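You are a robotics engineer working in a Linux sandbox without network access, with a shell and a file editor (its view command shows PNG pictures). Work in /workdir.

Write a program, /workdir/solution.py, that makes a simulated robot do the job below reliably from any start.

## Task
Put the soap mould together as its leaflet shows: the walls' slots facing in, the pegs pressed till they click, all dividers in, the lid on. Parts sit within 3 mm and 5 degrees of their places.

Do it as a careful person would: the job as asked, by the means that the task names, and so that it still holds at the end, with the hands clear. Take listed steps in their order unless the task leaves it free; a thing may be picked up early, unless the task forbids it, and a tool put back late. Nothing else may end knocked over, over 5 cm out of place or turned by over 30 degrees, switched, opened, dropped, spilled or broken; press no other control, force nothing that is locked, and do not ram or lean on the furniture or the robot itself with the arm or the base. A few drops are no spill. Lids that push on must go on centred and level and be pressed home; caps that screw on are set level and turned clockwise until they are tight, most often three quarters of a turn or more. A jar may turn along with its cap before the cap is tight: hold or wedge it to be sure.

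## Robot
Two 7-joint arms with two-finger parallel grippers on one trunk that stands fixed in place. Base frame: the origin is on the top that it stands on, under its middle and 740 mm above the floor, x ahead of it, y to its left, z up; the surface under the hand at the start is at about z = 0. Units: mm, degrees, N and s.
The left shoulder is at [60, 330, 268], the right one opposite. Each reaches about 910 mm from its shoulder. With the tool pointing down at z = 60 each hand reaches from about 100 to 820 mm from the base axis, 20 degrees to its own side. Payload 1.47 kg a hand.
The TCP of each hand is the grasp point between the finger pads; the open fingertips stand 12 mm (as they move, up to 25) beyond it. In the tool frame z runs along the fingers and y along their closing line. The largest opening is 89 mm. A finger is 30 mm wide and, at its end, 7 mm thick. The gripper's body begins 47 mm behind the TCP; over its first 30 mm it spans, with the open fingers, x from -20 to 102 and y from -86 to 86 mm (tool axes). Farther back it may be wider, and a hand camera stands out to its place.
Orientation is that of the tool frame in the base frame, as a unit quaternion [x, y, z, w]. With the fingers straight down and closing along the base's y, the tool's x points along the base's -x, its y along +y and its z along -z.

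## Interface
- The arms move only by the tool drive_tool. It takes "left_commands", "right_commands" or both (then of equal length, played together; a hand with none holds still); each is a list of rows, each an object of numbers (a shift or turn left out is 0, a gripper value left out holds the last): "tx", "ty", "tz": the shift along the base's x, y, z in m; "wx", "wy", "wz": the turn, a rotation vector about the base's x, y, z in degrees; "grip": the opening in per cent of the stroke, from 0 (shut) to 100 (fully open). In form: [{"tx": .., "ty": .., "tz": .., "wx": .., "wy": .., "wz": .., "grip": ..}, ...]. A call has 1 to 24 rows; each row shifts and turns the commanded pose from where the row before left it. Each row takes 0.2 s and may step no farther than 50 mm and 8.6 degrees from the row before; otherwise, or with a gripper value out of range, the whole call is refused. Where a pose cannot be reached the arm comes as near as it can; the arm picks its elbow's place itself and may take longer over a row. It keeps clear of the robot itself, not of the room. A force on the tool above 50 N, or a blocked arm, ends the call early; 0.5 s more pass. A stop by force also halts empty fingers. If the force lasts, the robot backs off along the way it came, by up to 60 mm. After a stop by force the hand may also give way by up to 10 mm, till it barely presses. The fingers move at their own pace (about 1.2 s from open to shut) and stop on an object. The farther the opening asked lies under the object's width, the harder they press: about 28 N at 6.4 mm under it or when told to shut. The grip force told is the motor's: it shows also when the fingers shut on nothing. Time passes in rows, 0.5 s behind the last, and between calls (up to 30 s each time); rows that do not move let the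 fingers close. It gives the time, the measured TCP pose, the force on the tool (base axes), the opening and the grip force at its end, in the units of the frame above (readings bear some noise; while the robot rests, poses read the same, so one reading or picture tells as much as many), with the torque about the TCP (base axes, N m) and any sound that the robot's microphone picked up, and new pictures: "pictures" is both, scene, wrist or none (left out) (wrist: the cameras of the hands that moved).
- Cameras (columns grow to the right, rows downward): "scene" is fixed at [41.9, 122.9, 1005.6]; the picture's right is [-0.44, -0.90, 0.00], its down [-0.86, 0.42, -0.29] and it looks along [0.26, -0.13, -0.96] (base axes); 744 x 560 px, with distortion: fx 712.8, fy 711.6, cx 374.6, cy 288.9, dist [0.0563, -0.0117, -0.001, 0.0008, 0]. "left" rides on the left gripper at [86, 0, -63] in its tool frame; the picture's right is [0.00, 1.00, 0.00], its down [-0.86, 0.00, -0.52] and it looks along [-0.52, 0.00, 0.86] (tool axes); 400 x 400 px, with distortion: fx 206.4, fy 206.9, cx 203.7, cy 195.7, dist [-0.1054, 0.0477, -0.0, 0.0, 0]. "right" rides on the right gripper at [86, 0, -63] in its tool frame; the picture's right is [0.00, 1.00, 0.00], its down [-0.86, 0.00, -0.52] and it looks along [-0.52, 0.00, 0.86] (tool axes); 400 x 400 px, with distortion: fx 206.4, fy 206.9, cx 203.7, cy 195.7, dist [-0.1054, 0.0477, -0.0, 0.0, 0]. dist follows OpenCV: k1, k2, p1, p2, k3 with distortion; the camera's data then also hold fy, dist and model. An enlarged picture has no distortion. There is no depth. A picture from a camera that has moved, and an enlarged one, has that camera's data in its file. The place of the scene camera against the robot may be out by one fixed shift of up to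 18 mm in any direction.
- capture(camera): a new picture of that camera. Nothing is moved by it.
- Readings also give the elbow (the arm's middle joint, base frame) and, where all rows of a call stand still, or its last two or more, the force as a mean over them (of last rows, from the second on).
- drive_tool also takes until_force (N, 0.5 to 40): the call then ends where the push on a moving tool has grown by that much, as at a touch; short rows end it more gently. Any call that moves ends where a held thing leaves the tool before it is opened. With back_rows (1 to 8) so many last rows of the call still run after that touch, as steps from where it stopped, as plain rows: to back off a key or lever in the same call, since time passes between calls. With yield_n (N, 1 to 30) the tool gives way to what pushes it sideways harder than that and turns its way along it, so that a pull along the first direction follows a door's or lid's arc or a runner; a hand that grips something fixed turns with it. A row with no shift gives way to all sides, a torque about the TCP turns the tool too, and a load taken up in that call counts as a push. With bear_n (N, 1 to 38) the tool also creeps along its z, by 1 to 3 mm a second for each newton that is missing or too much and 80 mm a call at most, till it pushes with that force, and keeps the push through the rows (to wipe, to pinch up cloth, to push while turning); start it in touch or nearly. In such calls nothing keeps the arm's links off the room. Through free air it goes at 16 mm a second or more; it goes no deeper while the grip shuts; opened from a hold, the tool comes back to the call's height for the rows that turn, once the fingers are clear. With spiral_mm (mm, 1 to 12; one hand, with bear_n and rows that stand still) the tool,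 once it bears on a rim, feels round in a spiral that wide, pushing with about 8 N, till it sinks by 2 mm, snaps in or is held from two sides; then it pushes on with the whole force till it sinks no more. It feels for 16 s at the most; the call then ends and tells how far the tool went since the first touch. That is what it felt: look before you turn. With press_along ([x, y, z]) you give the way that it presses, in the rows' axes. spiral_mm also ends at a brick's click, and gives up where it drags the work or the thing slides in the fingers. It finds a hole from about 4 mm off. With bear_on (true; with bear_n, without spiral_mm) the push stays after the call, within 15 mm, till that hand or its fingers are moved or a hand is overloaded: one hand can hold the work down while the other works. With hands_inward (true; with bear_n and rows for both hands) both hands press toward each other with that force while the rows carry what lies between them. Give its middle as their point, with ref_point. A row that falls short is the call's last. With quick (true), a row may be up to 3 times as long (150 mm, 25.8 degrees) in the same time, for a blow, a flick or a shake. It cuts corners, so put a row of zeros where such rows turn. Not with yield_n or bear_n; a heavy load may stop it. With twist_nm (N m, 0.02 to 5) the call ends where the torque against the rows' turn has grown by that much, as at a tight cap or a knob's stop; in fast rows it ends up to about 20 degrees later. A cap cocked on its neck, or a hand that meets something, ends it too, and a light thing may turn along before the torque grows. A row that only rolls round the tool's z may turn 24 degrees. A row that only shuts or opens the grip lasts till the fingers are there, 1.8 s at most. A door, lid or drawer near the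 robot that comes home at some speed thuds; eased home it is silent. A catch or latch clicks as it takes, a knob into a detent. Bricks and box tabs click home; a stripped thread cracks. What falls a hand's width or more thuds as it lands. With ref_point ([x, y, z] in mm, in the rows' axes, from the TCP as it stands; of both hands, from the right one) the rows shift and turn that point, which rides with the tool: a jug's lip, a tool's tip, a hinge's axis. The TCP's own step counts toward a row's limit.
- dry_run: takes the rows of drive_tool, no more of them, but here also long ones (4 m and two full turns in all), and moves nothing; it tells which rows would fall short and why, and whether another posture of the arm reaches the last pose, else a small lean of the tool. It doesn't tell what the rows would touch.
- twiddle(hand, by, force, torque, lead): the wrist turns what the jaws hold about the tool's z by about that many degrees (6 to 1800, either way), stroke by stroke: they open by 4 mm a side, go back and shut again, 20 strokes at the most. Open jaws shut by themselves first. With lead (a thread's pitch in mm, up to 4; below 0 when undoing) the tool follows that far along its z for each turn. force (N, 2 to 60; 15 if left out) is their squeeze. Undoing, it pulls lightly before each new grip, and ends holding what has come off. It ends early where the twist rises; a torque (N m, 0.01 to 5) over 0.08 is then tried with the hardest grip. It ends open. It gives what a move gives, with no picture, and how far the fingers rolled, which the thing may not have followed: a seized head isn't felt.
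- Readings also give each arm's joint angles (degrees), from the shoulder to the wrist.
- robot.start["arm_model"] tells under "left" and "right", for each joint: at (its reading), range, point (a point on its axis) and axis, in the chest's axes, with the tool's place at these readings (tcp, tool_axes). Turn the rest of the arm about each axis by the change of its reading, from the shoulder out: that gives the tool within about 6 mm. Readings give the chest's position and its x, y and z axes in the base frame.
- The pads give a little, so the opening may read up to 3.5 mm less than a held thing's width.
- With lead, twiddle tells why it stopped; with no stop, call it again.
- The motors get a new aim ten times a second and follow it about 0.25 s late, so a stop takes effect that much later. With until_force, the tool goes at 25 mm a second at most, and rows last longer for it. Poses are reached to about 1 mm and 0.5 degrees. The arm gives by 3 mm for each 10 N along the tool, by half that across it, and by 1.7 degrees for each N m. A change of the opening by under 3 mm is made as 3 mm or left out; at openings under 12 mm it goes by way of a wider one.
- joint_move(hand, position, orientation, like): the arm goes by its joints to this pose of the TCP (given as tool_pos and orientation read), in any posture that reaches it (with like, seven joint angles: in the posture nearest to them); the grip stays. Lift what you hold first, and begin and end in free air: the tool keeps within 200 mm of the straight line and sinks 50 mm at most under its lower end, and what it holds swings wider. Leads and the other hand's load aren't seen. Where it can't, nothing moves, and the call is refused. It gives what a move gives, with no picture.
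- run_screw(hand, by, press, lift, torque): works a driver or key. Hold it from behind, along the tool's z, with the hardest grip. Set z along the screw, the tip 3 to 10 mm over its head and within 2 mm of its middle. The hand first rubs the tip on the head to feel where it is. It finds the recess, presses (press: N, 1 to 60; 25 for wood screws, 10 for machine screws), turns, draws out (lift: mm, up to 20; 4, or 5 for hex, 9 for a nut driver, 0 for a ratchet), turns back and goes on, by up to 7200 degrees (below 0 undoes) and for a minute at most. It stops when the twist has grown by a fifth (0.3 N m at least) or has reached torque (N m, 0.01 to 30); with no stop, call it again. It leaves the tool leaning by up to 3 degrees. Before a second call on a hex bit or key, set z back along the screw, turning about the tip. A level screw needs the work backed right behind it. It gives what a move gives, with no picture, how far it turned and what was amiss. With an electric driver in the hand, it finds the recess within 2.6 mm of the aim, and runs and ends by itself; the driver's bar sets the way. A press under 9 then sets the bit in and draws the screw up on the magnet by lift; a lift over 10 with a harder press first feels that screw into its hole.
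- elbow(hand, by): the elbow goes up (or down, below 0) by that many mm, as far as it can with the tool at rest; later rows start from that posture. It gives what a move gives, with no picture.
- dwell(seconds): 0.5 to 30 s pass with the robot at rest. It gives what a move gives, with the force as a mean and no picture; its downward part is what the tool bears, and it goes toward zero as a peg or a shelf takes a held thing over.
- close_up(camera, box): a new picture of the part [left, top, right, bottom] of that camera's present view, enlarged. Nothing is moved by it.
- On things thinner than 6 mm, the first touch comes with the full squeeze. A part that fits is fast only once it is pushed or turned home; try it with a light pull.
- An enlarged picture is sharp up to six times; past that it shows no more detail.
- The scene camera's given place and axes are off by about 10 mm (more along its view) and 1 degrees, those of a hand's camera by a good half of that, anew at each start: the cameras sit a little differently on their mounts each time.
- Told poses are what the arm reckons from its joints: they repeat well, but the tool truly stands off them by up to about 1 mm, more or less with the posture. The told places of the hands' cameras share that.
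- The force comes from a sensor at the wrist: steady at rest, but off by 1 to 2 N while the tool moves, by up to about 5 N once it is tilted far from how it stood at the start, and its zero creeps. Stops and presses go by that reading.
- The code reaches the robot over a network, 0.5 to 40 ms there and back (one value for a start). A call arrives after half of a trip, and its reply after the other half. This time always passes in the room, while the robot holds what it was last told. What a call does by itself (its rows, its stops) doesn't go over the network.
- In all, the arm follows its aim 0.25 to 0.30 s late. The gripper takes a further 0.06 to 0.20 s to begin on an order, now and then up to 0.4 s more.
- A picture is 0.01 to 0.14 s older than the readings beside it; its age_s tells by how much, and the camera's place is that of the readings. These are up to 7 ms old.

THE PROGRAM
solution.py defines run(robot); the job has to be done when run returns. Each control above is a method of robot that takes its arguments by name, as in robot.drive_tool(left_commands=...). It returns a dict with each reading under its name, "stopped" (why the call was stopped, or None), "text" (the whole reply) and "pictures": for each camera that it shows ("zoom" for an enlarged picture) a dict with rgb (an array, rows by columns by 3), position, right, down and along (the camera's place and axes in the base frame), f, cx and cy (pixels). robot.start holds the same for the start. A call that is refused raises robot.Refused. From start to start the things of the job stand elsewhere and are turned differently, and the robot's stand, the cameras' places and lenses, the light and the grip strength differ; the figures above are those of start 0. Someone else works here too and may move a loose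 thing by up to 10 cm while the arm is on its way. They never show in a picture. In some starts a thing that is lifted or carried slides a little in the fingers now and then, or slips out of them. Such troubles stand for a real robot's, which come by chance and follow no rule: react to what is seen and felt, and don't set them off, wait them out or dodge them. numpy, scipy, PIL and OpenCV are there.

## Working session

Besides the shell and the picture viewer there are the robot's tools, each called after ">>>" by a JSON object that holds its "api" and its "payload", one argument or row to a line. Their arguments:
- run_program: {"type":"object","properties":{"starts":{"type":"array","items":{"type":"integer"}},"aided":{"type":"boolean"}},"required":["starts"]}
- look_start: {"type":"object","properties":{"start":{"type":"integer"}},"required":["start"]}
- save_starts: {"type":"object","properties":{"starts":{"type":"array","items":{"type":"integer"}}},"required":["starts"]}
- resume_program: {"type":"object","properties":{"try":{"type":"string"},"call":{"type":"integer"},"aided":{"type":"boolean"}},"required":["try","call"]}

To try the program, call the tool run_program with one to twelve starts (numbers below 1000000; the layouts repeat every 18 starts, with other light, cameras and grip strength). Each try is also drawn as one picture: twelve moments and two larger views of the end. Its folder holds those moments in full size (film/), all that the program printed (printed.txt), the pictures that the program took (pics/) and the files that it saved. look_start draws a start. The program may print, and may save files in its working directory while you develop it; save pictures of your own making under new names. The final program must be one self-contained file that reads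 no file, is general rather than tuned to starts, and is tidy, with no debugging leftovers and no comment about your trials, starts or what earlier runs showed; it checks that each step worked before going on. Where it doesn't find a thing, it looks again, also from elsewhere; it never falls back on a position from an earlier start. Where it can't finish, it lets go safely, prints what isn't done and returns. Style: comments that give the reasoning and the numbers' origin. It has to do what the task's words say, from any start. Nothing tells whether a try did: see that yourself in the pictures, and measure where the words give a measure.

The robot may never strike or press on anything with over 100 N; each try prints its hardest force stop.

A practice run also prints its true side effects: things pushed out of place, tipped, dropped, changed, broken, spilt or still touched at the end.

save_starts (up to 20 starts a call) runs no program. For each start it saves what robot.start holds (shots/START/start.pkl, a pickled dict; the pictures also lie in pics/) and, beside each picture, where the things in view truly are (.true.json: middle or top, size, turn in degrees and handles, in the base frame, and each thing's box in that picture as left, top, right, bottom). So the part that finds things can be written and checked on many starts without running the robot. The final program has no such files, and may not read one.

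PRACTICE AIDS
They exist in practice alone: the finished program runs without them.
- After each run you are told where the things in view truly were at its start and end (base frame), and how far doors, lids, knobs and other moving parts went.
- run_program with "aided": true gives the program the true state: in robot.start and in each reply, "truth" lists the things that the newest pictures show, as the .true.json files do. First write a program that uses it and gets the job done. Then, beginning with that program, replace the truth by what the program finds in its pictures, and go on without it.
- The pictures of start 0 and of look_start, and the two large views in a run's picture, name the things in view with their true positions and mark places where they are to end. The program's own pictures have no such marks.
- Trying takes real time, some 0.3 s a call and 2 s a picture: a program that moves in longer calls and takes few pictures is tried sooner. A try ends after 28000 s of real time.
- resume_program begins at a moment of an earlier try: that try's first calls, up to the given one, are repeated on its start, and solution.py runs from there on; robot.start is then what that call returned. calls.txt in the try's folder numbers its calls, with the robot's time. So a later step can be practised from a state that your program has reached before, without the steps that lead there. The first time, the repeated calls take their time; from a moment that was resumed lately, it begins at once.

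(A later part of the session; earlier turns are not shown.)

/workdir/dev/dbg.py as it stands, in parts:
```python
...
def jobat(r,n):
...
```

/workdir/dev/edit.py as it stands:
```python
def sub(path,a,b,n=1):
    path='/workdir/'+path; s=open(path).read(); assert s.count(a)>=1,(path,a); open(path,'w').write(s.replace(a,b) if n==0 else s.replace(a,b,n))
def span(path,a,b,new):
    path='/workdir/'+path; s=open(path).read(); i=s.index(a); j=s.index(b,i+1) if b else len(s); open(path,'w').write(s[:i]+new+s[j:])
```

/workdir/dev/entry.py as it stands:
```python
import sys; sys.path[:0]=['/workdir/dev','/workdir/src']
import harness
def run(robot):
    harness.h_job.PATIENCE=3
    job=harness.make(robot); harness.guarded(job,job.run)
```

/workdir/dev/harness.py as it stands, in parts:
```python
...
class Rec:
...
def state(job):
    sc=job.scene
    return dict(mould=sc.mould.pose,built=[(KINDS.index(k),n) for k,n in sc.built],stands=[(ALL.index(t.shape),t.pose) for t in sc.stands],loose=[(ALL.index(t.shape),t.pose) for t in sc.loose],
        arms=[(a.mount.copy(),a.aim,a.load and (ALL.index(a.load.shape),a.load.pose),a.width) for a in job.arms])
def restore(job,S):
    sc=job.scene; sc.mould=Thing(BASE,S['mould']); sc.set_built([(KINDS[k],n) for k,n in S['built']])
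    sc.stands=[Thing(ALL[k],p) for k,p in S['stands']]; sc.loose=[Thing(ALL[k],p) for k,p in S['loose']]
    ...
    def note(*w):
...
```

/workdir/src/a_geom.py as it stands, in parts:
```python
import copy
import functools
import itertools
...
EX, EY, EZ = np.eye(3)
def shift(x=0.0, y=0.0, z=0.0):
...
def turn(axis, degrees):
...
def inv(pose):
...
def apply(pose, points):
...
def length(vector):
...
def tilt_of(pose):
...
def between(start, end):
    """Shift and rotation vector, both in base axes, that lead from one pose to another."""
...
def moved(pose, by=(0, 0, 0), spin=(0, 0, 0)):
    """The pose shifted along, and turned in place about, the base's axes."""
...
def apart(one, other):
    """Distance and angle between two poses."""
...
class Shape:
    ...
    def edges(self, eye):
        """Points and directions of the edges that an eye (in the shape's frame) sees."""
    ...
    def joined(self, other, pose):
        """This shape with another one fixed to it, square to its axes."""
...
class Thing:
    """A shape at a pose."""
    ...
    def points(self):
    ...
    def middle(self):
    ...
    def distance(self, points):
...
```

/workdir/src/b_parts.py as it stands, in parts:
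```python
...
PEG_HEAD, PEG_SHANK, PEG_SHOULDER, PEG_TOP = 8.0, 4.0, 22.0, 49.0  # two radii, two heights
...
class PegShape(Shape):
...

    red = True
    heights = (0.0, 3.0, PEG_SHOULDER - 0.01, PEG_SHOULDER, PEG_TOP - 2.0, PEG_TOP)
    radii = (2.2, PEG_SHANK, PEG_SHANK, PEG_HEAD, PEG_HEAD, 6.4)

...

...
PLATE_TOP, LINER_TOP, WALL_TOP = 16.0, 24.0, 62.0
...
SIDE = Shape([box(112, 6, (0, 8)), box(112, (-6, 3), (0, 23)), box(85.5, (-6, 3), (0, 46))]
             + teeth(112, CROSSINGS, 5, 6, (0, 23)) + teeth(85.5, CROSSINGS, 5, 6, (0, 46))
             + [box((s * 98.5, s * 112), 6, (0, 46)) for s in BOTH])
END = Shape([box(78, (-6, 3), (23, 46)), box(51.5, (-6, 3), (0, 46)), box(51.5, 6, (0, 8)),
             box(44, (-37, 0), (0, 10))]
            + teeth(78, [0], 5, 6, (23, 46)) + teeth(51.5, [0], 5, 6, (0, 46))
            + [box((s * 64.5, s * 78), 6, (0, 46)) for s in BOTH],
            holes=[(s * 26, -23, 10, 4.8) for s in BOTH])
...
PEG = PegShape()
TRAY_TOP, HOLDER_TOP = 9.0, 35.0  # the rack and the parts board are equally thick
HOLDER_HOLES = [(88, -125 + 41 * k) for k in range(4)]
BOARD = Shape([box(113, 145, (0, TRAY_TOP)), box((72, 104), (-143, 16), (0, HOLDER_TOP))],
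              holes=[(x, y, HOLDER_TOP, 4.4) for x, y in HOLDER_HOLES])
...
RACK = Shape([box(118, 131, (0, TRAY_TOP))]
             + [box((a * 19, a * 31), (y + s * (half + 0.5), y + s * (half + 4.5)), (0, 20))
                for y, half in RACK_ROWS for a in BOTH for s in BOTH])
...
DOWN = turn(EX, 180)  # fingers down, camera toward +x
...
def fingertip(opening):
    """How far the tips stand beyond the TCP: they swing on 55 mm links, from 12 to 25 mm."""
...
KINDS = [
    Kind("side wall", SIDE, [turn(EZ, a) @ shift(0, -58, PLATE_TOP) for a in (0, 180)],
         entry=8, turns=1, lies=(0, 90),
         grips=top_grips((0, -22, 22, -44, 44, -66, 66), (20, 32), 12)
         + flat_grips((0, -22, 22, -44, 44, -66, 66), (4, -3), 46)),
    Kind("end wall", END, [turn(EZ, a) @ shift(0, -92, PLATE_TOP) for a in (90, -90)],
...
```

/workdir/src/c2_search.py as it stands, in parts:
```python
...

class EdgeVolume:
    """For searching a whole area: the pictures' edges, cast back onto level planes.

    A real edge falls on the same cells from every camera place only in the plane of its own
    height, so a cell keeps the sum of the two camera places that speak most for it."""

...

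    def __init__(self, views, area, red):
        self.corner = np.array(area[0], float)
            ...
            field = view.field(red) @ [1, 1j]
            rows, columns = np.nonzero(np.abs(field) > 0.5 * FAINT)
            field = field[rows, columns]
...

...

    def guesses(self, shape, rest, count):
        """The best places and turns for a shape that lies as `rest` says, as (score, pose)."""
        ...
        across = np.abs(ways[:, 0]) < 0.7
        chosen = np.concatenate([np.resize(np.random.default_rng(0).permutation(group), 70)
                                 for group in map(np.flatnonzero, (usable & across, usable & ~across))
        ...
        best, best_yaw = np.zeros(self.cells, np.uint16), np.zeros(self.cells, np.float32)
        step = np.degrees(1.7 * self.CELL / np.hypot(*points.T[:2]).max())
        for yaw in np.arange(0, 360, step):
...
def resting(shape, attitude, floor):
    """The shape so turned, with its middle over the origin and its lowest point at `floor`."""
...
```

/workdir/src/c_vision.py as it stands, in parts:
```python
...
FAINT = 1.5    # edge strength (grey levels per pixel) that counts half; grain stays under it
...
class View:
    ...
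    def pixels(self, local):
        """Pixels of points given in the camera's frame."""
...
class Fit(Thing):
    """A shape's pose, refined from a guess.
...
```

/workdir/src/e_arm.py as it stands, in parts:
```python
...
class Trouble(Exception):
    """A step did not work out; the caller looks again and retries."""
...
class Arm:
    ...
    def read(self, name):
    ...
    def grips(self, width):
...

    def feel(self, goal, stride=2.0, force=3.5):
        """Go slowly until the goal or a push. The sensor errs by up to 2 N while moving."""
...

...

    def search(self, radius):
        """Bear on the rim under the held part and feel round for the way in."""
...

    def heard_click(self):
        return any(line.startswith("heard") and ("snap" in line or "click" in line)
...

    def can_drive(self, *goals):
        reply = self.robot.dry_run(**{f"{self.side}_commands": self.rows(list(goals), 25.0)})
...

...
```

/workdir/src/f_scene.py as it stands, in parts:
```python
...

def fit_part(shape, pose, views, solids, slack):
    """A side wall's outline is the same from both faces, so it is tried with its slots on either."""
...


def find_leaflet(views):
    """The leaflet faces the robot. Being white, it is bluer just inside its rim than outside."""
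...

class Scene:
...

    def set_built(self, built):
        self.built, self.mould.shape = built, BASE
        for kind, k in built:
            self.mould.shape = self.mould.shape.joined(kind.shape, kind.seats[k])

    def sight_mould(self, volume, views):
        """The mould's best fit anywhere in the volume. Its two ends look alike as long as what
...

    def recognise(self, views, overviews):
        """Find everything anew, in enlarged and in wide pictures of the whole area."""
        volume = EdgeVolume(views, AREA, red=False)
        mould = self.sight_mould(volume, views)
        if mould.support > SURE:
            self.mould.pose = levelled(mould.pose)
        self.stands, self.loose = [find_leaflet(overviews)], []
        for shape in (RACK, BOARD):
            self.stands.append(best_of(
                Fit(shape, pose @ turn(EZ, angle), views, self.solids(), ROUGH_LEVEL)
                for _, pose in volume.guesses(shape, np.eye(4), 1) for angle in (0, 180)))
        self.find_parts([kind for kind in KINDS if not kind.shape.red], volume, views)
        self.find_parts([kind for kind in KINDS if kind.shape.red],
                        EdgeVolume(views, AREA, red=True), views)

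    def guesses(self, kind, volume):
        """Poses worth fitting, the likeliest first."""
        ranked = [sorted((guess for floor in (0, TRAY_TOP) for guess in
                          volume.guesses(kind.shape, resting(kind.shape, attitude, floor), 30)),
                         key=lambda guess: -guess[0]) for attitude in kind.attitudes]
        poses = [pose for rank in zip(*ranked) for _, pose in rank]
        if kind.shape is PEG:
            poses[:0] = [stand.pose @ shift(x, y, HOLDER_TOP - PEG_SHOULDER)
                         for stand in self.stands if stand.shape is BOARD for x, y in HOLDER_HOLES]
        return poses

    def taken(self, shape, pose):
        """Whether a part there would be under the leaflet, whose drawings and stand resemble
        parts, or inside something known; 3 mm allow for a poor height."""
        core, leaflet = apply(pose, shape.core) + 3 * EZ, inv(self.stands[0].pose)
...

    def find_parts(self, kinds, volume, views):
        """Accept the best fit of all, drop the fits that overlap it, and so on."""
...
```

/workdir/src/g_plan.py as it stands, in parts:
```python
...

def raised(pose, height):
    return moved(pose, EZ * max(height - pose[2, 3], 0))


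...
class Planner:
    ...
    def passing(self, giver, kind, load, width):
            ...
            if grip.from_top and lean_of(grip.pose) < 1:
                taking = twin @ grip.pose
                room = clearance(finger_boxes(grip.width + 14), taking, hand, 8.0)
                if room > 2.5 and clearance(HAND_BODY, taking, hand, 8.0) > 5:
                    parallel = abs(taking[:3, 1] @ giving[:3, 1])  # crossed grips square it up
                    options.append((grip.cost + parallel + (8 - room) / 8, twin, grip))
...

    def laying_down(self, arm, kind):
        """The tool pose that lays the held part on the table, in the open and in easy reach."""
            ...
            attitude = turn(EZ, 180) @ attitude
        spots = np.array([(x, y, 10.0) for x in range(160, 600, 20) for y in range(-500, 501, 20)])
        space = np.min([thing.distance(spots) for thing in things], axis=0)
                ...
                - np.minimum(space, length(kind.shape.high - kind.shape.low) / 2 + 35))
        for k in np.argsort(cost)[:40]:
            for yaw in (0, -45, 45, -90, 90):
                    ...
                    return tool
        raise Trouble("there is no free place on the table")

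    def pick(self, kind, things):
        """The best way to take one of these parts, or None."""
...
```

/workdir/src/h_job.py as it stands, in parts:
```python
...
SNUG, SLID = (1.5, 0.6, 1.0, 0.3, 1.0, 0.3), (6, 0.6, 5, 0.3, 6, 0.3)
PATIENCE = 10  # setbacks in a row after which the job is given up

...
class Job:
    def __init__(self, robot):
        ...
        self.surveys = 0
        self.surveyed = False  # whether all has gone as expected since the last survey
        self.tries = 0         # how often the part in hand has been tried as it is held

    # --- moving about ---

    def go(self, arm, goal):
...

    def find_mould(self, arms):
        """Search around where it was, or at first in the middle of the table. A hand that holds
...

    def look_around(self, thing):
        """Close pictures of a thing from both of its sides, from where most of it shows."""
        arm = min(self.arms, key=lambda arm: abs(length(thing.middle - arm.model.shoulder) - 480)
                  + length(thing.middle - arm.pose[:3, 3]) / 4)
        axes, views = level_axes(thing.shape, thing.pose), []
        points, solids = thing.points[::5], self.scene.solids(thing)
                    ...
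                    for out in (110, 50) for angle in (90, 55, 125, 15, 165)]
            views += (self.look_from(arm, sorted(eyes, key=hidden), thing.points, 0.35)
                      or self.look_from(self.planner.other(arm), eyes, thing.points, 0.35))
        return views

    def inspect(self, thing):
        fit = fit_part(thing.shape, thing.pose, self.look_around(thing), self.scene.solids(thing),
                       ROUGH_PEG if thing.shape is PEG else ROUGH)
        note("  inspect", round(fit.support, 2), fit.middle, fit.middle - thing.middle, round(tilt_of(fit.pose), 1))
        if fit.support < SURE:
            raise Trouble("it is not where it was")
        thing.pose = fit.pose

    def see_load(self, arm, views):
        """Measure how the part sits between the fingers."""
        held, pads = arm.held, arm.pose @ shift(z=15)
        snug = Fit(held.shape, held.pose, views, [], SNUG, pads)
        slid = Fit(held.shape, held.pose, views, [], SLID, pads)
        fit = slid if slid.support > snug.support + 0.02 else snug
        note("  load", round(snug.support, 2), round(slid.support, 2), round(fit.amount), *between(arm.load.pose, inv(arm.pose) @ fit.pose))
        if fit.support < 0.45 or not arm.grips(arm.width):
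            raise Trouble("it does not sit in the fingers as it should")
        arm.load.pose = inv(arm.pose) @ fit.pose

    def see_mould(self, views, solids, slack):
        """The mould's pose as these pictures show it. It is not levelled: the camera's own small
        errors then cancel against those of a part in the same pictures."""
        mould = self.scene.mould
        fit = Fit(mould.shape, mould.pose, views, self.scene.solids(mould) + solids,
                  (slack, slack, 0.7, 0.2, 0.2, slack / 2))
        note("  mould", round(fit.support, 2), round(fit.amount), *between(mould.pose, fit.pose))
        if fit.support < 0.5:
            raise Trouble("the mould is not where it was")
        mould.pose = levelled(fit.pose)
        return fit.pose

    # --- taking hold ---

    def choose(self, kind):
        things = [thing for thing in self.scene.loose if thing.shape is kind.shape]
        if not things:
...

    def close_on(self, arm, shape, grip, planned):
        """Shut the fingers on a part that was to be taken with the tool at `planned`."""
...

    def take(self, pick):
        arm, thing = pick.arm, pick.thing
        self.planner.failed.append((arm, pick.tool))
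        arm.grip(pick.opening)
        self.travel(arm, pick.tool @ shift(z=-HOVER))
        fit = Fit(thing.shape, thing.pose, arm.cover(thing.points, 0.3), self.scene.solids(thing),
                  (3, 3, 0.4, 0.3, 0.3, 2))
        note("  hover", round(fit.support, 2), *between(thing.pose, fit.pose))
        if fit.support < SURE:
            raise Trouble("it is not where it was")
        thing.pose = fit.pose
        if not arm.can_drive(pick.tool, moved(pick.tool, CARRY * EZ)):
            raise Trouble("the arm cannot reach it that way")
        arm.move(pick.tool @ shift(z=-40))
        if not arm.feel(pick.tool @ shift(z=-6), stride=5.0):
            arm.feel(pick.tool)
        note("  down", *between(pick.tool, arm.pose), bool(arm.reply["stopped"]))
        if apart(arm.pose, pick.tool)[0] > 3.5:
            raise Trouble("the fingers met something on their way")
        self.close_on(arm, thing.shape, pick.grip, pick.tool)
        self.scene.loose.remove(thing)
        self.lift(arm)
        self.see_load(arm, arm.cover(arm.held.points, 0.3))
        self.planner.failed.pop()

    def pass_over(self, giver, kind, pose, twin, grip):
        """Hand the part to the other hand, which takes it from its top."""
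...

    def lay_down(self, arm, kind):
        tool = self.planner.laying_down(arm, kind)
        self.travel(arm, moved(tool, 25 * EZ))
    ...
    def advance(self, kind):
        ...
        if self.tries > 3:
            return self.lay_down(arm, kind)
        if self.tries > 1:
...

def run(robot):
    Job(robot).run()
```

```bash
cd /workdir/dev && python - <<'E'
from edit import *
sub('src/b_parts.py','''PEG_TOP - 2.0, PEG_TOP)
    radii = (2.2, PEG_SHANK, PEG_SHANK, PEG_HEAD, PEG_HEAD, 6.4)''','''PEG_TOP - 3.0, PEG_TOP)
    radii = (2.6, 3.9, 3.9, 7.85, 7.85, 6.3)''')
span('src/e_arm.py','    def feel(self','    def search(self','''    def feel(self, goal, stride=2.0):
        """Go slowly until the goal or a touch. The sensor errs by up to 2 N while moving."""
        return self.drive(goal, stride, until_force=3.5)

    def press(self, height, force):
        """Press down in steps till the tool is at this height, pushes with this force or a click
        is heard, then ease off. Returns whether it clicked.

        The arm gives by 0.5 mm a newton and swerves outward by a quarter of that. This would jam
        a part in its guides, so each step also goes inward and gives way to the side force."""
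        inward, clicked = -turn(EZ, self.outward(self.pose[:3, 3]))[:3, 0], False
        for _ in range(25):
            push = self.read("ft_force")
            note("    step", self.pose[:3, 3], push, extra(self))
            if clicked or self.pose[2, 3] < height or push[2] > force:
                break
            step = np.clip(0.5 * (force - push[2]) + 0.5, 1.0, 3.5) * (0.25 * inward - EZ)
            self.drive(moved(self.aim, step + 0.25 * push * (1, 1, 0)))
            clicked = any(word in self.reply["text"].partition("heard:")[2] for word in ("snap", "click"))
        self.drive(moved(self.aim, between(self.aim, self.pose)[0]))
        return clicked

''')
span('src/e_arm.py','    def heard_click','    def can_drive','')
sub('src/g_plan.py','''def raised(pose, height):
    return moved(pose, EZ * max(height - pose[2, 3], 0))
''','''def at_height(pose, height):
    return moved(pose, EZ * (height - pose[2, 3]))


def raised(pose, height):
    return at_height(pose, max(height, pose[2, 3]))
''')
sub('src/g_plan.py','for y in range(-500, 501, 20)])','for y in range(-420, 421, 20)])')
span('src/g_plan.py','        for k in np.argsort(cost)[:40]:','        raise Trouble("there is no free','''        for limit, k, yaw in itertools.product((1.3, 3.0), np.argsort(cost)[:60], (0, -45, 45, -90, 90, 180)):
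            heading = arm.outward(spots[k]) + yaw
            pose = shift(*spots[k, :2]) @ turn(EZ, heading) @ resting(kind.shape, attitude, 0)
            tool = pose @ inv(arm.load.pose)
            if self.room(arm, tool, things) > 15 and self.strain(arm, tool, moved(tool, 90 * EZ)) < limit:
                return tool
''')
sub('src/g_plan.py','''            taking = twin @ grip.pose
            up, across''','''            taking = twin @ grip.pose
            if self.seating(taker, kind, inv(taking), grip.width)[0] == np.inf:
                continue
            up, across''')

# search: share the work, add leaning poses
span('src/f_scene.py','    def recognise(self','    def taken(self','''    def recognise(self, views, overviews):
        """Find everything anew, in enlarged and in wide pictures of the whole area."""
        volumes = [EdgeVolume(views, AREA, red) for red in (False, True)]
        mould = self.sight_mould(volumes[0], views)
        if mould.support > SURE:
            self.mould.pose = levelled(mould.pose)
        former, self.stands, self.loose = self.loose, [find_leaflet(overviews)], []
        for shape in (RACK, BOARD):
            self.stands.append(best_of(
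                Fit(shape, pose @ turn(EZ, angle), views, self.solids(), ROUGH_LEVEL)
                for _, pose in volumes[0].guesses(shape, np.eye(4), 1) for angle in (0, 180)))
        former += [Thing(PEG, self.stands[-1].pose @ shift(x, y, HOLDER_TOP - PEG_SHOULDER))
                   for x, y in HOLDER_HOLES]
        for red, volume in enumerate(volumes):
            self.find_parts({kind: [thing.pose for thing in former if thing.shape is kind.shape]
                             + flat_guesses(kind, volume)
                             for kind in KINDS if kind.shape.red == red and self.missing(kind)}, views)

    def hunt(self, kind, place, views):
        """Search around a place for a part that leans or lies on other things. If all of its
        kind seem found, the least sure of them has to hold its own against the new guesses."""
        guesses = leaning_guesses(kind, EdgeVolume(views, place[:2] + [[-140], [140]], kind.shape.red))
        if not self.missing(kind):
            weakest = min(self.parts(kind), key=lambda fit: fit.support)
            self.loose.remove(weakest)
            guesses.insert(0, weakest.pose)
        self.find_parts({kind: guesses}, views, spare=25)

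''')
span('src/f_scene.py','    def find_parts(self','',"""    def find_parts(self, guesses, views, spare=3):
        \"\"\"Fit each kind's first guesses, accept the best fit of all, replace the fits that
        overlap it by the next guesses, and so on.\"\"\"
        fits = {kind: [] for kind in guesses}
        while True:
            for kind, queue in guesses.items():
                shape, count = kind.shape, self.missing(kind)
                fits[kind] = [fit for fit in fits[kind] if count and not self.taken(shape, fit.pose)]
                while count and queue and len(fits[kind]) < (count + spare) * len(kind.attitudes):
                    pose = queue.pop(0)
                    if not self.taken(shape, pose):
                        fit = fit_part(shape, pose, views, self.solids())
                        fits[kind] += [] if self.taken(shape, fit.pose) else [fit]
            good = [(fit, kind) for kind in fits for fit in fits[kind] if fit.support > SURE]
            if not good:
                return
            fit, kind = max(good, key=lambda pair: pair[0].evidence)
            self.loose.append(fit)
            fits[kind].remove(fit)
""")
span('src/f_scene.py','def fit_part(','def find_leaflet','''def fit_part(shape, pose, views, solids):
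    """A side wall's outline is the same from both faces, so it is tried with its slots on either."""
    fit = Fit(shape, pose, views, solids, ROUGH_PEG if shape is PEG else ROUGH)
    if shape is not SIDE:
        return fit
    return best_of([fit, Fit(shape, fit.pose @ turn(EZ, 180), views, solids, ROUGH, search=False)])


def flat_guesses(kind, volume):
    """Poses of a part that rests on the table or on a tray: the best of each attitude in turn."""
    ranked = [sorted((guess for floor in (0, TRAY_TOP) for guess in
                      volume.guesses(kind.shape, resting(kind.shape, attitude, floor), 30)),
                     key=lambda guess: -guess[0]) for attitude in kind.attitudes]
    return [pose for rank in zip(*ranked) for _, pose in rank]


def leaning_guesses(kind, volume):
    """Poses of a part rolled to any angle, with its ends at any heights that the kit offers."""
    shape, found = kind.shape, []
    span = (shape.high - shape.low).max()
    rolled = ([turn(EY, 90)] if shape is PEG
              else [turn(EX, roll) for roll in range(0, 360 if shape is END else 181, 18)])
    for attitude, rise, floor in itertools.product(rolled, range(-60, 61, 12),
                                                   (0, TRAY_TOP, 18, 25, 40, 55, WALL_TOP)):
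        if abs(rise) < span and floor + abs(rise) <= WALL_TOP + 10:
            pitched = turn(EY, np.degrees(np.arcsin(rise / span))) @ attitude
            found += volume.guesses(shape, resting(shape, pitched, floor), 2, quick=True)
    return [pose for _, pose in sorted(found, key=lambda guess: -guess[0])]


''')
sub('src/f_scene.py','''    def set_built(self''','''    def parts(self, kind):
        return [thing for thing in self.loose if thing.shape is kind.shape]

    def missing(self, kind):
        return len(self.free_seats(kind)) - len(self.parts(kind))

    def nearest_seat(self, kind, pose):
        """How far a part is beside and above the nearest free seat, and that seat's number."""
        core, options = kind.shape.core, []
        for number, twin in itertools.product(self.free_seats(kind), kind.twins):
            off = apply(inv(self.mould.pose @ kind.seats[number] @ twin) @ pose, core) - core
            options.append((np.hypot(*off.T[:2]).max(), abs(off[:, 2].mean()), number))
        return min(options)

    def set_built(self''')
sub('src/c2_search.py','def guesses(self, shape, rest, count):','def guesses(self, shape, rest, count, quick=False):')
sub('src/c2_search.py','permutation(group), 70)','permutation(group), 30 if quick else 70)')
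sub('src/c2_search.py','np.degrees(1.7 * self.CELL','np.degrees((2.5 if quick else 1.7) * self.CELL')

J='src/h_job.py'
sub(J,'PATIENCE = 10  # setbacks in a row after which the job is given up','PATIENCE = 24  # steps spent on one part before the job is given up; two or three are usual')
sub(J,'''        self.surveyed = False  # whether all has gone as expected since the last survey
        self.tries = 0         # how often the part in hand has been tried as it is held
''','''        self.surveyed = False   # whether all has gone as expected since the last survey
        self.last_place = None  # where the part being worked on was last known to be
        self.tries = 0          # how often the part in hand has been tried as it is held
        self.setbacks = (Trouble, robot.Refused)
''')
span(J,'    def look_around(self','    def look_around(self'[:0] or '        """Close pictures of a thing','''    def hunt(self, kind):
        """After a mishap, look closer where it happened, unless all of this kind show clearly."""
        clear = [fit for fit in self.scene.parts(kind) if fit.support > 0.72]
        if self.last_place is None or len(clear) == len(self.scene.free_seats(kind)):
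            return
        place, views = self.last_place * (1, 1, 0), []
        for angle in range(0, 360, 120):
            eyes = [place + turn(EZ, angle + 50 * self.surveys)[:3, :3] @ (out, 0, 340) for out in (150, 80)]
            views += self.look_with_either(eyes, place + grid((-190, 190), (-190, 190)), 0.6)
        self.scene.hunt(kind, place, views)
        note("hunt", [(round(t.support, 2), t.middle, round(tilt_of(t.pose))) for t in self.scene.parts(kind)])

    def look_around(self, thing):
''')
sub(J,'''        arm = min(self.arms, key=lambda arm: abs(length(thing.middle - arm.model.shoulder) - 480)
                  + length(thing.middle - arm.pose[:3, 3]) / 4)
''','')
sub(J,'''            views += (self.look_from(arm, sorted(eyes, key=hidden), thing.points, 0.35)
                      or self.look_from(self.planner.other(arm), eyes, thing.points, 0.35))
''','''            views += self.look_with_either(sorted(eyes, key=hidden), thing.points, 0.35)
''')
sub(J,'''    def find_mould(self''','''    def look_with_either(self, eyes, points, grain):
        """The arm that is near and has a comfortable reach goes first."""
        target = points.mean(0)
        arm = min(self.arms, key=lambda arm: abs(length(target - arm.model.shoulder) - 480)
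                  + length(target - arm.pose[:3, 3]) / 4)
        return (self.look_from(arm, eyes, points, grain)
                or self.look_from(self.planner.other(arm), eyes, points, grain))

    def find_mould(self''')
span(J,'    def inspect(self','    def see_mould','''    def inspect(self, thing):
        fit = fit_part(thing.shape, thing.pose, self.look_around(thing), self.scene.solids(thing))
        note("  inspect", round(fit.support, 2), fit.middle, fit.middle - thing.middle, round(tilt_of(fit.pose), 1))
        if fit.support < 0.5:
            raise Trouble("it is not where it was")
        thing.pose, self.last_place = fit.pose, fit.middle

    def see_part(self, arm, thing):
        """Measure a part from the hand that is about to take it. One camera place tells little
        about heights, so these stay as they are."""
        fit = Fit(thing.shape, thing.pose, arm.cover(thing.points, 0.3), self.scene.solids(thing),
                  (3, 3, 0.4, 0.3, 0.3, 2))
        note("  hover", round(fit.support, 2), *between(thing.pose, fit.pose))
        if fit.support < 0.45:
            raise Trouble("it is not where it was")
        thing.pose = fit.pose

    def see_load(self, arm, views):
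        """Measure how the part sits between the fingers. In doubt, or when it has been tried in
        vain, it is sought far from where it sat."""
        held, pads = arm.held, arm.pose @ shift(z=15)
        fit = Fit(held.shape, held.pose, views, [], SNUG, pads)
        slides = (itertools.product(range(-36, 37, 12), (-20, -10, 0, 10), range(-24, 25, 12))
                  if fit.support < 0.5 or self.tries > 1 else [(0, 0, 0)])
        slid = best_of(Fit(held.shape, pads @ shift(x, 0, z) @ turn(EY, angle) @ inv(pads) @ held.pose,
                           views, [], SLID, pads) for x, z, angle in slides)
        snug = fit
        if slid.support > fit.support + 0.03:
            fit = slid
        note("  load", round(snug.support, 2), round(slid.support, 2), round(fit.amount), *between(arm.load.pose, inv(arm.pose) @ fit.pose))
        if fit.support < 0.45 or not arm.grips(arm.width):
            raise Trouble("it does not sit in the fingers as it should")
        arm.load.pose = inv(arm.pose) @ fit.pose

''')
span(J,'    def choose(self','    def close_on','''    def fetch(self, kind):
        """Take up the handiest part of this kind, unless it turns out to be in its seat already."""
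        things = self.scene.parts(kind)
        if not things:
            raise Trouble("it is not to be seen")
        # A part that has come to lie on the mould is in the way of the others.
        things = [thing for thing in things if self.scene.mould.distance([thing.middle * (1, 1, 0)]) <= 0] or things
        first = len(things) > 1 and self.planner.pick(kind, things)
        thing = first.thing if first else things[self.surveys % len(things)]
        self.inspect(thing)
        beside, above, number = self.scene.nearest_seat(kind, thing.pose)
        if kind.shape is PEG and beside < 6 and above < 18:
            arm = self.press_peg(self.arms, kind.seats[number])
            self.check_seat(arm, kind, thing, number)
        elif max(beside, above) < TOLERANCE:
            self.scene.build(kind, number, thing)
        else:
            self.take(self.planner.pick(kind, [thing]))

''')
span(J,'    def take(self','    def pass_over','''    def take(self, pick):
        if not pick:
            raise Trouble("the fingers have no room to take it")
        note("  pick", pick.arm.side, "lean", round(lean_of(pick.tool)), pick.opening, pick.grip.pose[:3, 3])
        arm, thing = pick.arm, pick.thing
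        self.planner.failed.append((arm, pick.tool))
        arm.grip(pick.opening)
        self.travel(arm, pick.tool @ shift(z=-HOVER))
        self.see_part(arm, thing)
        if not arm.can_drive(pick.tool, moved(pick.tool, CARRY * EZ)):
            raise Trouble("the arm cannot reach it that way")
        arm.move(pick.tool @ shift(z=-40))
        if not arm.feel(pick.tool @ shift(z=-6), stride=5.0):
            arm.feel(pick.tool)
        note("  down", *between(pick.tool, arm.pose), bool(arm.reply["stopped"]))
        if apart(arm.pose, pick.tool)[0] > 3.5:
            raise Trouble("the fingers met something on their way")
        self.see_part(arm, thing)
        self.close_on(arm, thing.shape, pick.grip, pick.tool)
        self.scene.loose.remove(thing)
        self.lift(arm)
        self.see_load(arm, arm.cover(arm.held.points, 0.3))
        self.planner.failed.pop()

''')
span(J,'    def lay_down(self','def run(robot)','''    def release(self, arm, opening):
        thing = arm.held
        self.scene.loose.append(thing)
        self.last_place = thing.middle
        arm.let_go(opening)
        return thing

    def lay_down(self, arm, kind):
        tool = self.planner.laying_down(arm, kind)
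        self.travel(arm, moved(tool, 25 * EZ))
        arm.feel(moved(tool, -1.5 * EZ))
        note("  laid", arm.held.middle, *between(tool, arm.pose))
        self.release(arm, arm.width + 14)
        arm.move(arm.aim @ shift(z=-HOVER))

    # --- building ---

    def line_up(self, arm, seat, height, slack):
        """Bring the held part this high over its seat, by pictures that show both. Returns the
        tool's height with the part home."""
        views = arm.cover(np.vstack([self.scene.mould.points, arm.held.points]), 0.3)
        self.see_load(arm, views)
        goal = self.see_mould(views, [arm.held.solid], slack) @ seat @ inv(arm.load.pose)
        arm.move(moved(goal, height * EZ), stride=8.0)
        return goal[2, 3]

    def lower(self, arm, low_enough):
        """Lower the held part till the tool is at this height. Where it rubs on its guides, a
        light push helps it on; where it stands on a rim, it doesn't."""
        while arm.grips(arm.width):
            arm.feel(at_height(arm.aim, low_enough - 4))
            height = arm.pose[2, 3]
            note("  lower", height - low_enough, arm.read("ft_force"), extra(arm))
            if height < low_enough:
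                return True
            arm.press(height - 2.5, 8.0)
            if arm.pose[2, 3] > height - 1.5:
                return False
        raise Trouble("it has slipped out of the fingers")

    def seat(self, arm, kind, number, seat):
        goal = self.scene.mould.pose @ seat @ inv(arm.load.pose)
        self.travel(arm, moved(goal, (CARRY - seat[2, 3]) * EZ))
        self.line_up(arm, seat, kind.entry + 12, 5.0)
        home = self.line_up(arm, seat, kind.entry + 4, 1.5)
        # A peg runs freely through the wall's foot and is tight for its last 12 to 15 mm.
        short = 16.0 if kind.shape is PEG else TOLERANCE
        radii = [0, 1.5, 2.5, 4.0]
        while arm.pose[2, 3] > home + short and not self.lower(arm, home + short):
            if not radii:
                raise Trouble("it does not go in")
            radius = radii.pop(0)
            if radius:
                arm.search(radius)
                note("  search", arm.pose[2, 3] - home, arm.read("ft_force"), extra(arm))
            else:
                arm.move(moved(arm.aim, 5 * EZ))
                home = self.line_up(arm, seat, arm.pose[2, 3] - home - 2, 1.5)
        clicked = arm.press(home - 3, 10.0)
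        note("  home", arm.pose[2, 3] - home, clicked)
        if arm.pose[2, 3] < home - 3 and not clicked:
            raise Trouble("there was no seat under it")
        thing = self.release(arm, finger_room(arm.pose, arm.width, self.scene.things())[1])
        if kind.shape is PEG and not clicked:
            arm.move(arm.aim @ shift(z=-38))
            self.press_peg([arm], seat)
        else:
            arm.move(arm.aim @ shift(z=-HOVER), stride=15.0)
        self.check_seat(arm, kind, thing, number)

    def press_peg(self, arms, seat):
        """A peg slides in the grip from about 17 N on, so shut fingertips press it home, with up
        to 43 N (the robot stops at 50). They keep a little away from the end wall."""
        end = np.sign(seat[0, 3])
        home = (self.scene.mould.pose @ shift(*seat[:3, 3] + (3 * end, 0, PEG_TOP + fingertip(0)))
                @ turn(EZ, 90 - 90 * end) @ DOWN)
        arm = min(arms, key=lambda arm: self.planner.strain(arm, home))
        arm.grip(0)
        above = moved(home, 22 * EZ)
        if max(apart(arm.aim, above)) > 40:
            self.travel(arm, moved(home, HOVER * EZ))
        arm.move(above)
        arm.feel(home, stride=3.0)
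        clicked = arm.press(home[2, 3] - 4, 43.0)
        note("  press", clicked, *between(home, arm.pose))
        arm.move(moved(arm.aim, 50 * EZ))
        return arm

    def check_seat(self, arm, kind, thing, number):
        """See that the part is in its place; in doubt, look from both sides."""
        for look in (lambda: arm.cover(self.scene.mould.points, 0.4), lambda: self.look_around(thing)):
            views = look()
            mould = self.see_mould(views, [thing.solid], 3.0)
            fit = Fit(kind.shape, mould @ kind.seats[number], views, self.scene.solids(thing),
                      (1, 1, 3, 2, 2, 1))
            thing.pose = self.scene.mould.pose @ inv(mould) @ fit.pose
            beside, above, _ = self.scene.nearest_seat(kind, thing.pose)
            note("  check", round(fit.support, 2), round(fit.amount), beside, above)
            if fit.support > 0.5 and max(beside, above) < TOLERANCE:
                self.scene.build(kind, number, thing)
                return
        raise Trouble("it does not sit in its place")

    def advance(self, kind):
        """Take the next step with a part of this kind, as things now stand."""
        if not self.scene.mould:
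            self.find_mould(self.arms)
        while self.uncalibrated:
            self.calibrate_camera(self.uncalibrated[0])
            self.uncalibrated.pop(0)
        arm = next((arm for arm in self.arms if arm.load), None)
        if not arm:
            if not self.surveyed:
                self.survey()
                self.hunt(kind)
            note(kind.name)
            return self.fetch(kind)
        self.tries += 1
        if self.tries > 3:
            return self.lay_down(arm, kind)
        if self.tries > 1:
            self.see_load(arm, arm.cover(arm.held.points, 0.3), doubt=True)
            self.find_mould([arm])
        for plan, act in ((self.planner.seating, self.seat), (self.planner.passing, self.pass_over)):
            cost, *way = plan(arm, kind, arm.load.pose, arm.width)
            if cost < np.inf:
                return act(arm, kind, *way)
        return self.lay_down(arm, kind)

    def recover(self):
        """After a setback, bring the hands into free air with what they still hold."""
        self.surveyed = False
        for arm in self.arms:
            if arm.load and not arm.grips(arm.width):
                self.last_place, arm.load = arm.held.middle, None
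        for arm in sorted(self.arms, key=lambda arm: bool(arm.load)):
            if arm.load:
                self.lift(arm)
            elif self.planner.room(arm, arm.pose, self.planner.obstacles(arm)) < 25:
                if arm.opening > 1.5 and arm.read("gripper_force") > 5:
                    arm.grip(arm.opening + 10)
                arm.move(arm.aim @ shift(z=-HOVER), stride=15.0)

    def attempt(self, what, step, *arguments):
        """Take a step; if it fails, say so and recover. Returns whether it worked."""
        try:
            step(*arguments)
            return True
        except self.setbacks as setback:
            print(f"{what}: {setback}")
            note("TROUBLE", setback)
            with contextlib.suppress(*self.setbacks):
                self.recover()
            return False

    def add_part(self, kind):
        free = len(self.scene.free_seats(kind))
        for _ in range(PATIENCE):
            self.attempt(kind.name, self.advance, kind)
            if len(self.scene.free_seats(kind)) < free:
                self.last_place = None
                return True
        return False

    def run(self):
        for kind in [kind for kind in KINDS for _ in self.scene.free_seats(kind)]:
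            if not self.add_part(kind):
                print("Not done, still to go in:", ", ".join(
                    f"{len(self.scene.free_seats(left))} x {left.name}"
                    for left in KINDS if self.scene.free_seats(left)))
                break
        for arm in self.arms * 3:
            if not arm.load or self.attempt("letting go", self.lay_down, arm):
                self.attempt("clearing the hands", self.park, arm)
        note("DONE", len(self.scene.built))


''')
sub(J,'def lay_down(self, arm, kind):','def lay_down(self, arm):')
sub(J,'laying_down(arm, kind)','laying_down(arm)')
sub(J,'self.lay_down(arm, kind)','self.lay_down(arm)',0)
sub(J,'def see_load(self, arm, views):','def see_load(self, arm, views, doubt=False):')
sub(J,'''In doubt, or when it has been tried in
        vain, it is sought far from where it sat."""''','''In doubt it is also sought far
        from where it sat."""''')
sub(J,'if fit.support < 0.5 or self.tries > 1 else','if doubt or fit.support < 0.5 else')
sub(J,'PATIENCE = 24','TOLERANCE = 2.5  # how far a part may seem off its seat; the task allows 3 mm\nPATIENCE = 24')
s=open('/workdir/src/g_plan.py').read(); a=s.index('    def laying_down'); b=s.index('    def pick(')
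s=s[:a]+s[a:b].replace('arm, kind)','arm)').replace('kind.shape','held.shape')+s[b:]; open('/workdir/src/g_plan.py','w').write(s)
span('src/f_scene.py','    def set_built(self','    def sight_mould','''    def build(self, kind, number, thing):
        self.loose.remove(thing)
        self.built.append((kind, number))
        self.mould.shape = self.mould.shape.joined(kind.shape, kind.seats[number])

''')
sub('src/a_geom.py','import copy\n','import contextlib\nimport copy\n')
sub('dev/harness.py',"sc.set_built([(KINDS[k],n) for k,n in S['built']])","sc.built=[]\n    for k,n in S['built']: sc.loose=[0]; sc.build(KINDS[k],n,0)\n    job.uncalibrated=[]; job.surveyed=True; job.last_place=S.get('last')")
sub('dev/harness.py',"return dict(mould=","return dict(last=job.last_place,mould=")
sub('dev/entry.py','PATIENCE=3','PATIENCE=10')
E
cd /workdir && cp dev/entry.py solution.py && python -c "import solution" && python -m pyflakes src/*.py 2>&1 | grep -v "may be undefined\|import \*" | head; cat > dev/t14.py <<'E'
from dbg import *
j=jobat('014_start4',307); vs=views('014_start4',273,307); print(len(vs))
for t in j.scene.loose: t.support=.6
t0=time.time(); kind=KINDS[1]
vol=EdgeVolume(vs,np.array([360,-240])+[[-140],[140]],False); g=leaning_guesses(kind,vol); print(time.time()-t0,len(g))
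for p in g[:12]: print(apply(p,END.middle),tilt_of(p),j.scene.taken(END,p))
import f_scene; f_scene.leaning_guesses=lambda k,v:g
j.scene.hunt(kind,np.array([360,-240,0]),vs); print(time.time()-t0,[(t.support,t.middle,tilt_of(t.pose)) for t in j.scene.parts(kind)])
E
cd dev && python t14.py
```

```text
python3.13: No module named pyflakes
24
31.474220991134644 1880
[ 494.   -112.     31.24] 36.00000000000001 False
[ 498.   -106.     24.61] 143.07146158152824 False
[ 496.   -136.     31.24] 36.0 False
[ 496.   -102.     27.86] 143.7669891280255 False
[ 498.   -128.     24.61] 143.07146158152824 False
[ 494.   -106.     40.24] 36.00000000000001 False
[ 498.   -134.     27.86] 143.7669891280255 False
[ 490.   -144.     33.61] 143.07146158152824 False
[ 492.   -104.     33.61] 143.07146158152824 False
[ 486.   -110.     42.61] 143.07146158152824 False
[ 494.   -124.     40.24] 36.0 False
[ 498.   -144.     18.86] 143.7669891280255 False
37.24080514907837 [(0.5991664418840776, array([ 355.71, -208.32,   29.24]), 78.84838600435981)]
```

```bash
cd /workdir/dev && python - <<'E'
from edit import *
sub('src/c2_search.py','''    height, so a cell keeps the sum of the two camera places that speak most for it."""''','''    height, so a cell keeps the sum of the two camera places that speak most for it. Edges that
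    the known things account for are left out."""''')
sub('src/c2_search.py','def __init__(self, views, area, red):','def __init__(self, views, area, red=False, known=()):')
sub('src/c2_search.py','np.nonzero(np.abs(field) > 0.5 * FAINT)','np.nonzero(np.abs(field) * unexplained(view, known) > 0.5 * FAINT)')
sub('src/c2_search.py','class EdgeVolume:','''def unexplained(view, things):
    """A mask of the picture that is 0 along the things' edges and on the leaflet's drawings."""
    mask = np.ones(view.size[::-1], np.uint8)
    for thing in things:
        to_camera = inv(view.pose) @ thing.pose
        points, ways = thing.shape.edges(inv(to_camera)[:3, 3])
        ahead = apply(to_camera, points)[:, 2] > 40
        strokes = np.stack([view.pixels(apply(to_camera, points + 1.5 * s * ways)[ahead])
                            for s in BOTH], axis=1).round().astype(np.int32)
        cv2.polylines(mask, list(strokes), False, 0, 3)
        if thing.shape is LEAFLET and ahead.any():
            cv2.fillConvexPoly(mask, cv2.convexHull(strokes[:, 0]), 0)
    return mask


class EdgeVolume:''')
span('src/f_scene.py','''        guesses = leaning_guesses(kind''','    def taken','''        rivals = sorted(self.parts(kind), key=lambda fit: fit.support)[:not self.missing(kind)]
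        self.loose = [thing for thing in self.loose if thing not in rivals]
        volume = EdgeVolume(views, place[:2] + [[-140], [140]], kind.shape.red, self.things(TABLE, POSTS))
        self.find_parts({kind: [thing.pose for thing in rivals] + leaning_guesses(kind, volume)},
                        views, spare=25)

''')
sub('src/h_job.py',', red=False)',')',0)
E
cat > t14.py <<'E'
from dbg import *
j=jobat('014_start4',307); vs=views('014_start4',273,307)
for t in list(j.scene.loose):
    kind=[k for k in KINDS if k.shape is t.shape][0]
    if t is not j.scene.parts(kind)[0]: continue
    t0=time.time()
    vol=EdgeVolume(vs,t.middle[:2]+30+[[-140],[140]],t.shape.red,j.scene.things(TABLE,POSTS,t)); g=leaning_guesses(kind,vol)
    err=[min(np.abs(apply(p@w,t.shape.core)-apply(t.pose,t.shape.core)).max() for w in kind.twins) for p in g]
    print(kind.name,round(time.time()-t0),len(g),[(i,round(e)) for i,e in enumerate(err) if e<10][:6],apply(g[0],t.shape.middle),t.middle)
E
python t14.py
```

```text
Traceback (most recent call last):
  File "/workdir/dev/t14.py", line 7, in <module>
    vol=EdgeVolume(vs,t.middle[:2]+30+[[-140],[140]],t.shape.red,j.scene.things(TABLE,POSTS,t)); g=leaning_guesses(kind,vol)
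  File "/workdir/src/c2_search.py", line 34, in __init__
    rows, columns = np.nonzero(np.abs(field) * unexplained(view, known) > 0.5 * FAINT)
                                               ~~~~~~~~~~~^^^^^^^^^^^^^
  File "/workdir/src/c2_search.py", line 15, in unexplained
    cv2.fillConvexPoly(mask, cv2.convexHull(strokes[:, 0]), 0)
                             ~~~~~~~~~~~~~~^^^^^^^^^^^^^^^
cv2.error: OpenCV(4.12.0) /io/opencv/modules/imgproc/src/convhull.cpp:143: error: (-215:Assertion failed) total >= 0 && (depth == CV_32F || depth == CV_32S) in function 'convexHull'
```

```bash
cd /workdir/dev && sed -i 's/cv2.convexHull(strokes\[:, 0\])/cv2.convexHull(strokes.reshape(-1, 2))/' ../src/c2_search.py && python t14.py
```

```text
lid 26 1034 [(1, 3), (2, 2), (3, 8), (4, 9), (5, 8), (6, 9)] [ 513.68 -388.59   17.  ] [ 513.68 -388.59   22.88]
short divider 11 1034 [(26, 10), (35, 9), (37, 9), (117, 1), (228, 2), (370, 8)] [474.61 283.01  34.04] [468.61 279.01  25.38]
long divider 17 1034 [(0, 1), (1, 6), (34, 9), (50, 9), (62, 9), (65, 9)] [343.31 268.42  24.5 ] [343.31 268.42  24.85]
end wall 36 1880 [(0, 6), (3, 6), (4, 7), (35, 7)] [ 355.7  -206.33   27.44] [ 355.7  -208.33   29.25]
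peg 2 86 [(0, 8), (2, 7), (3, 7), (4, 5), (5, 2), (6, 10)] [ 268.54 -344.19   18.88] [ 268.54 -346.19   14.9 ]
```

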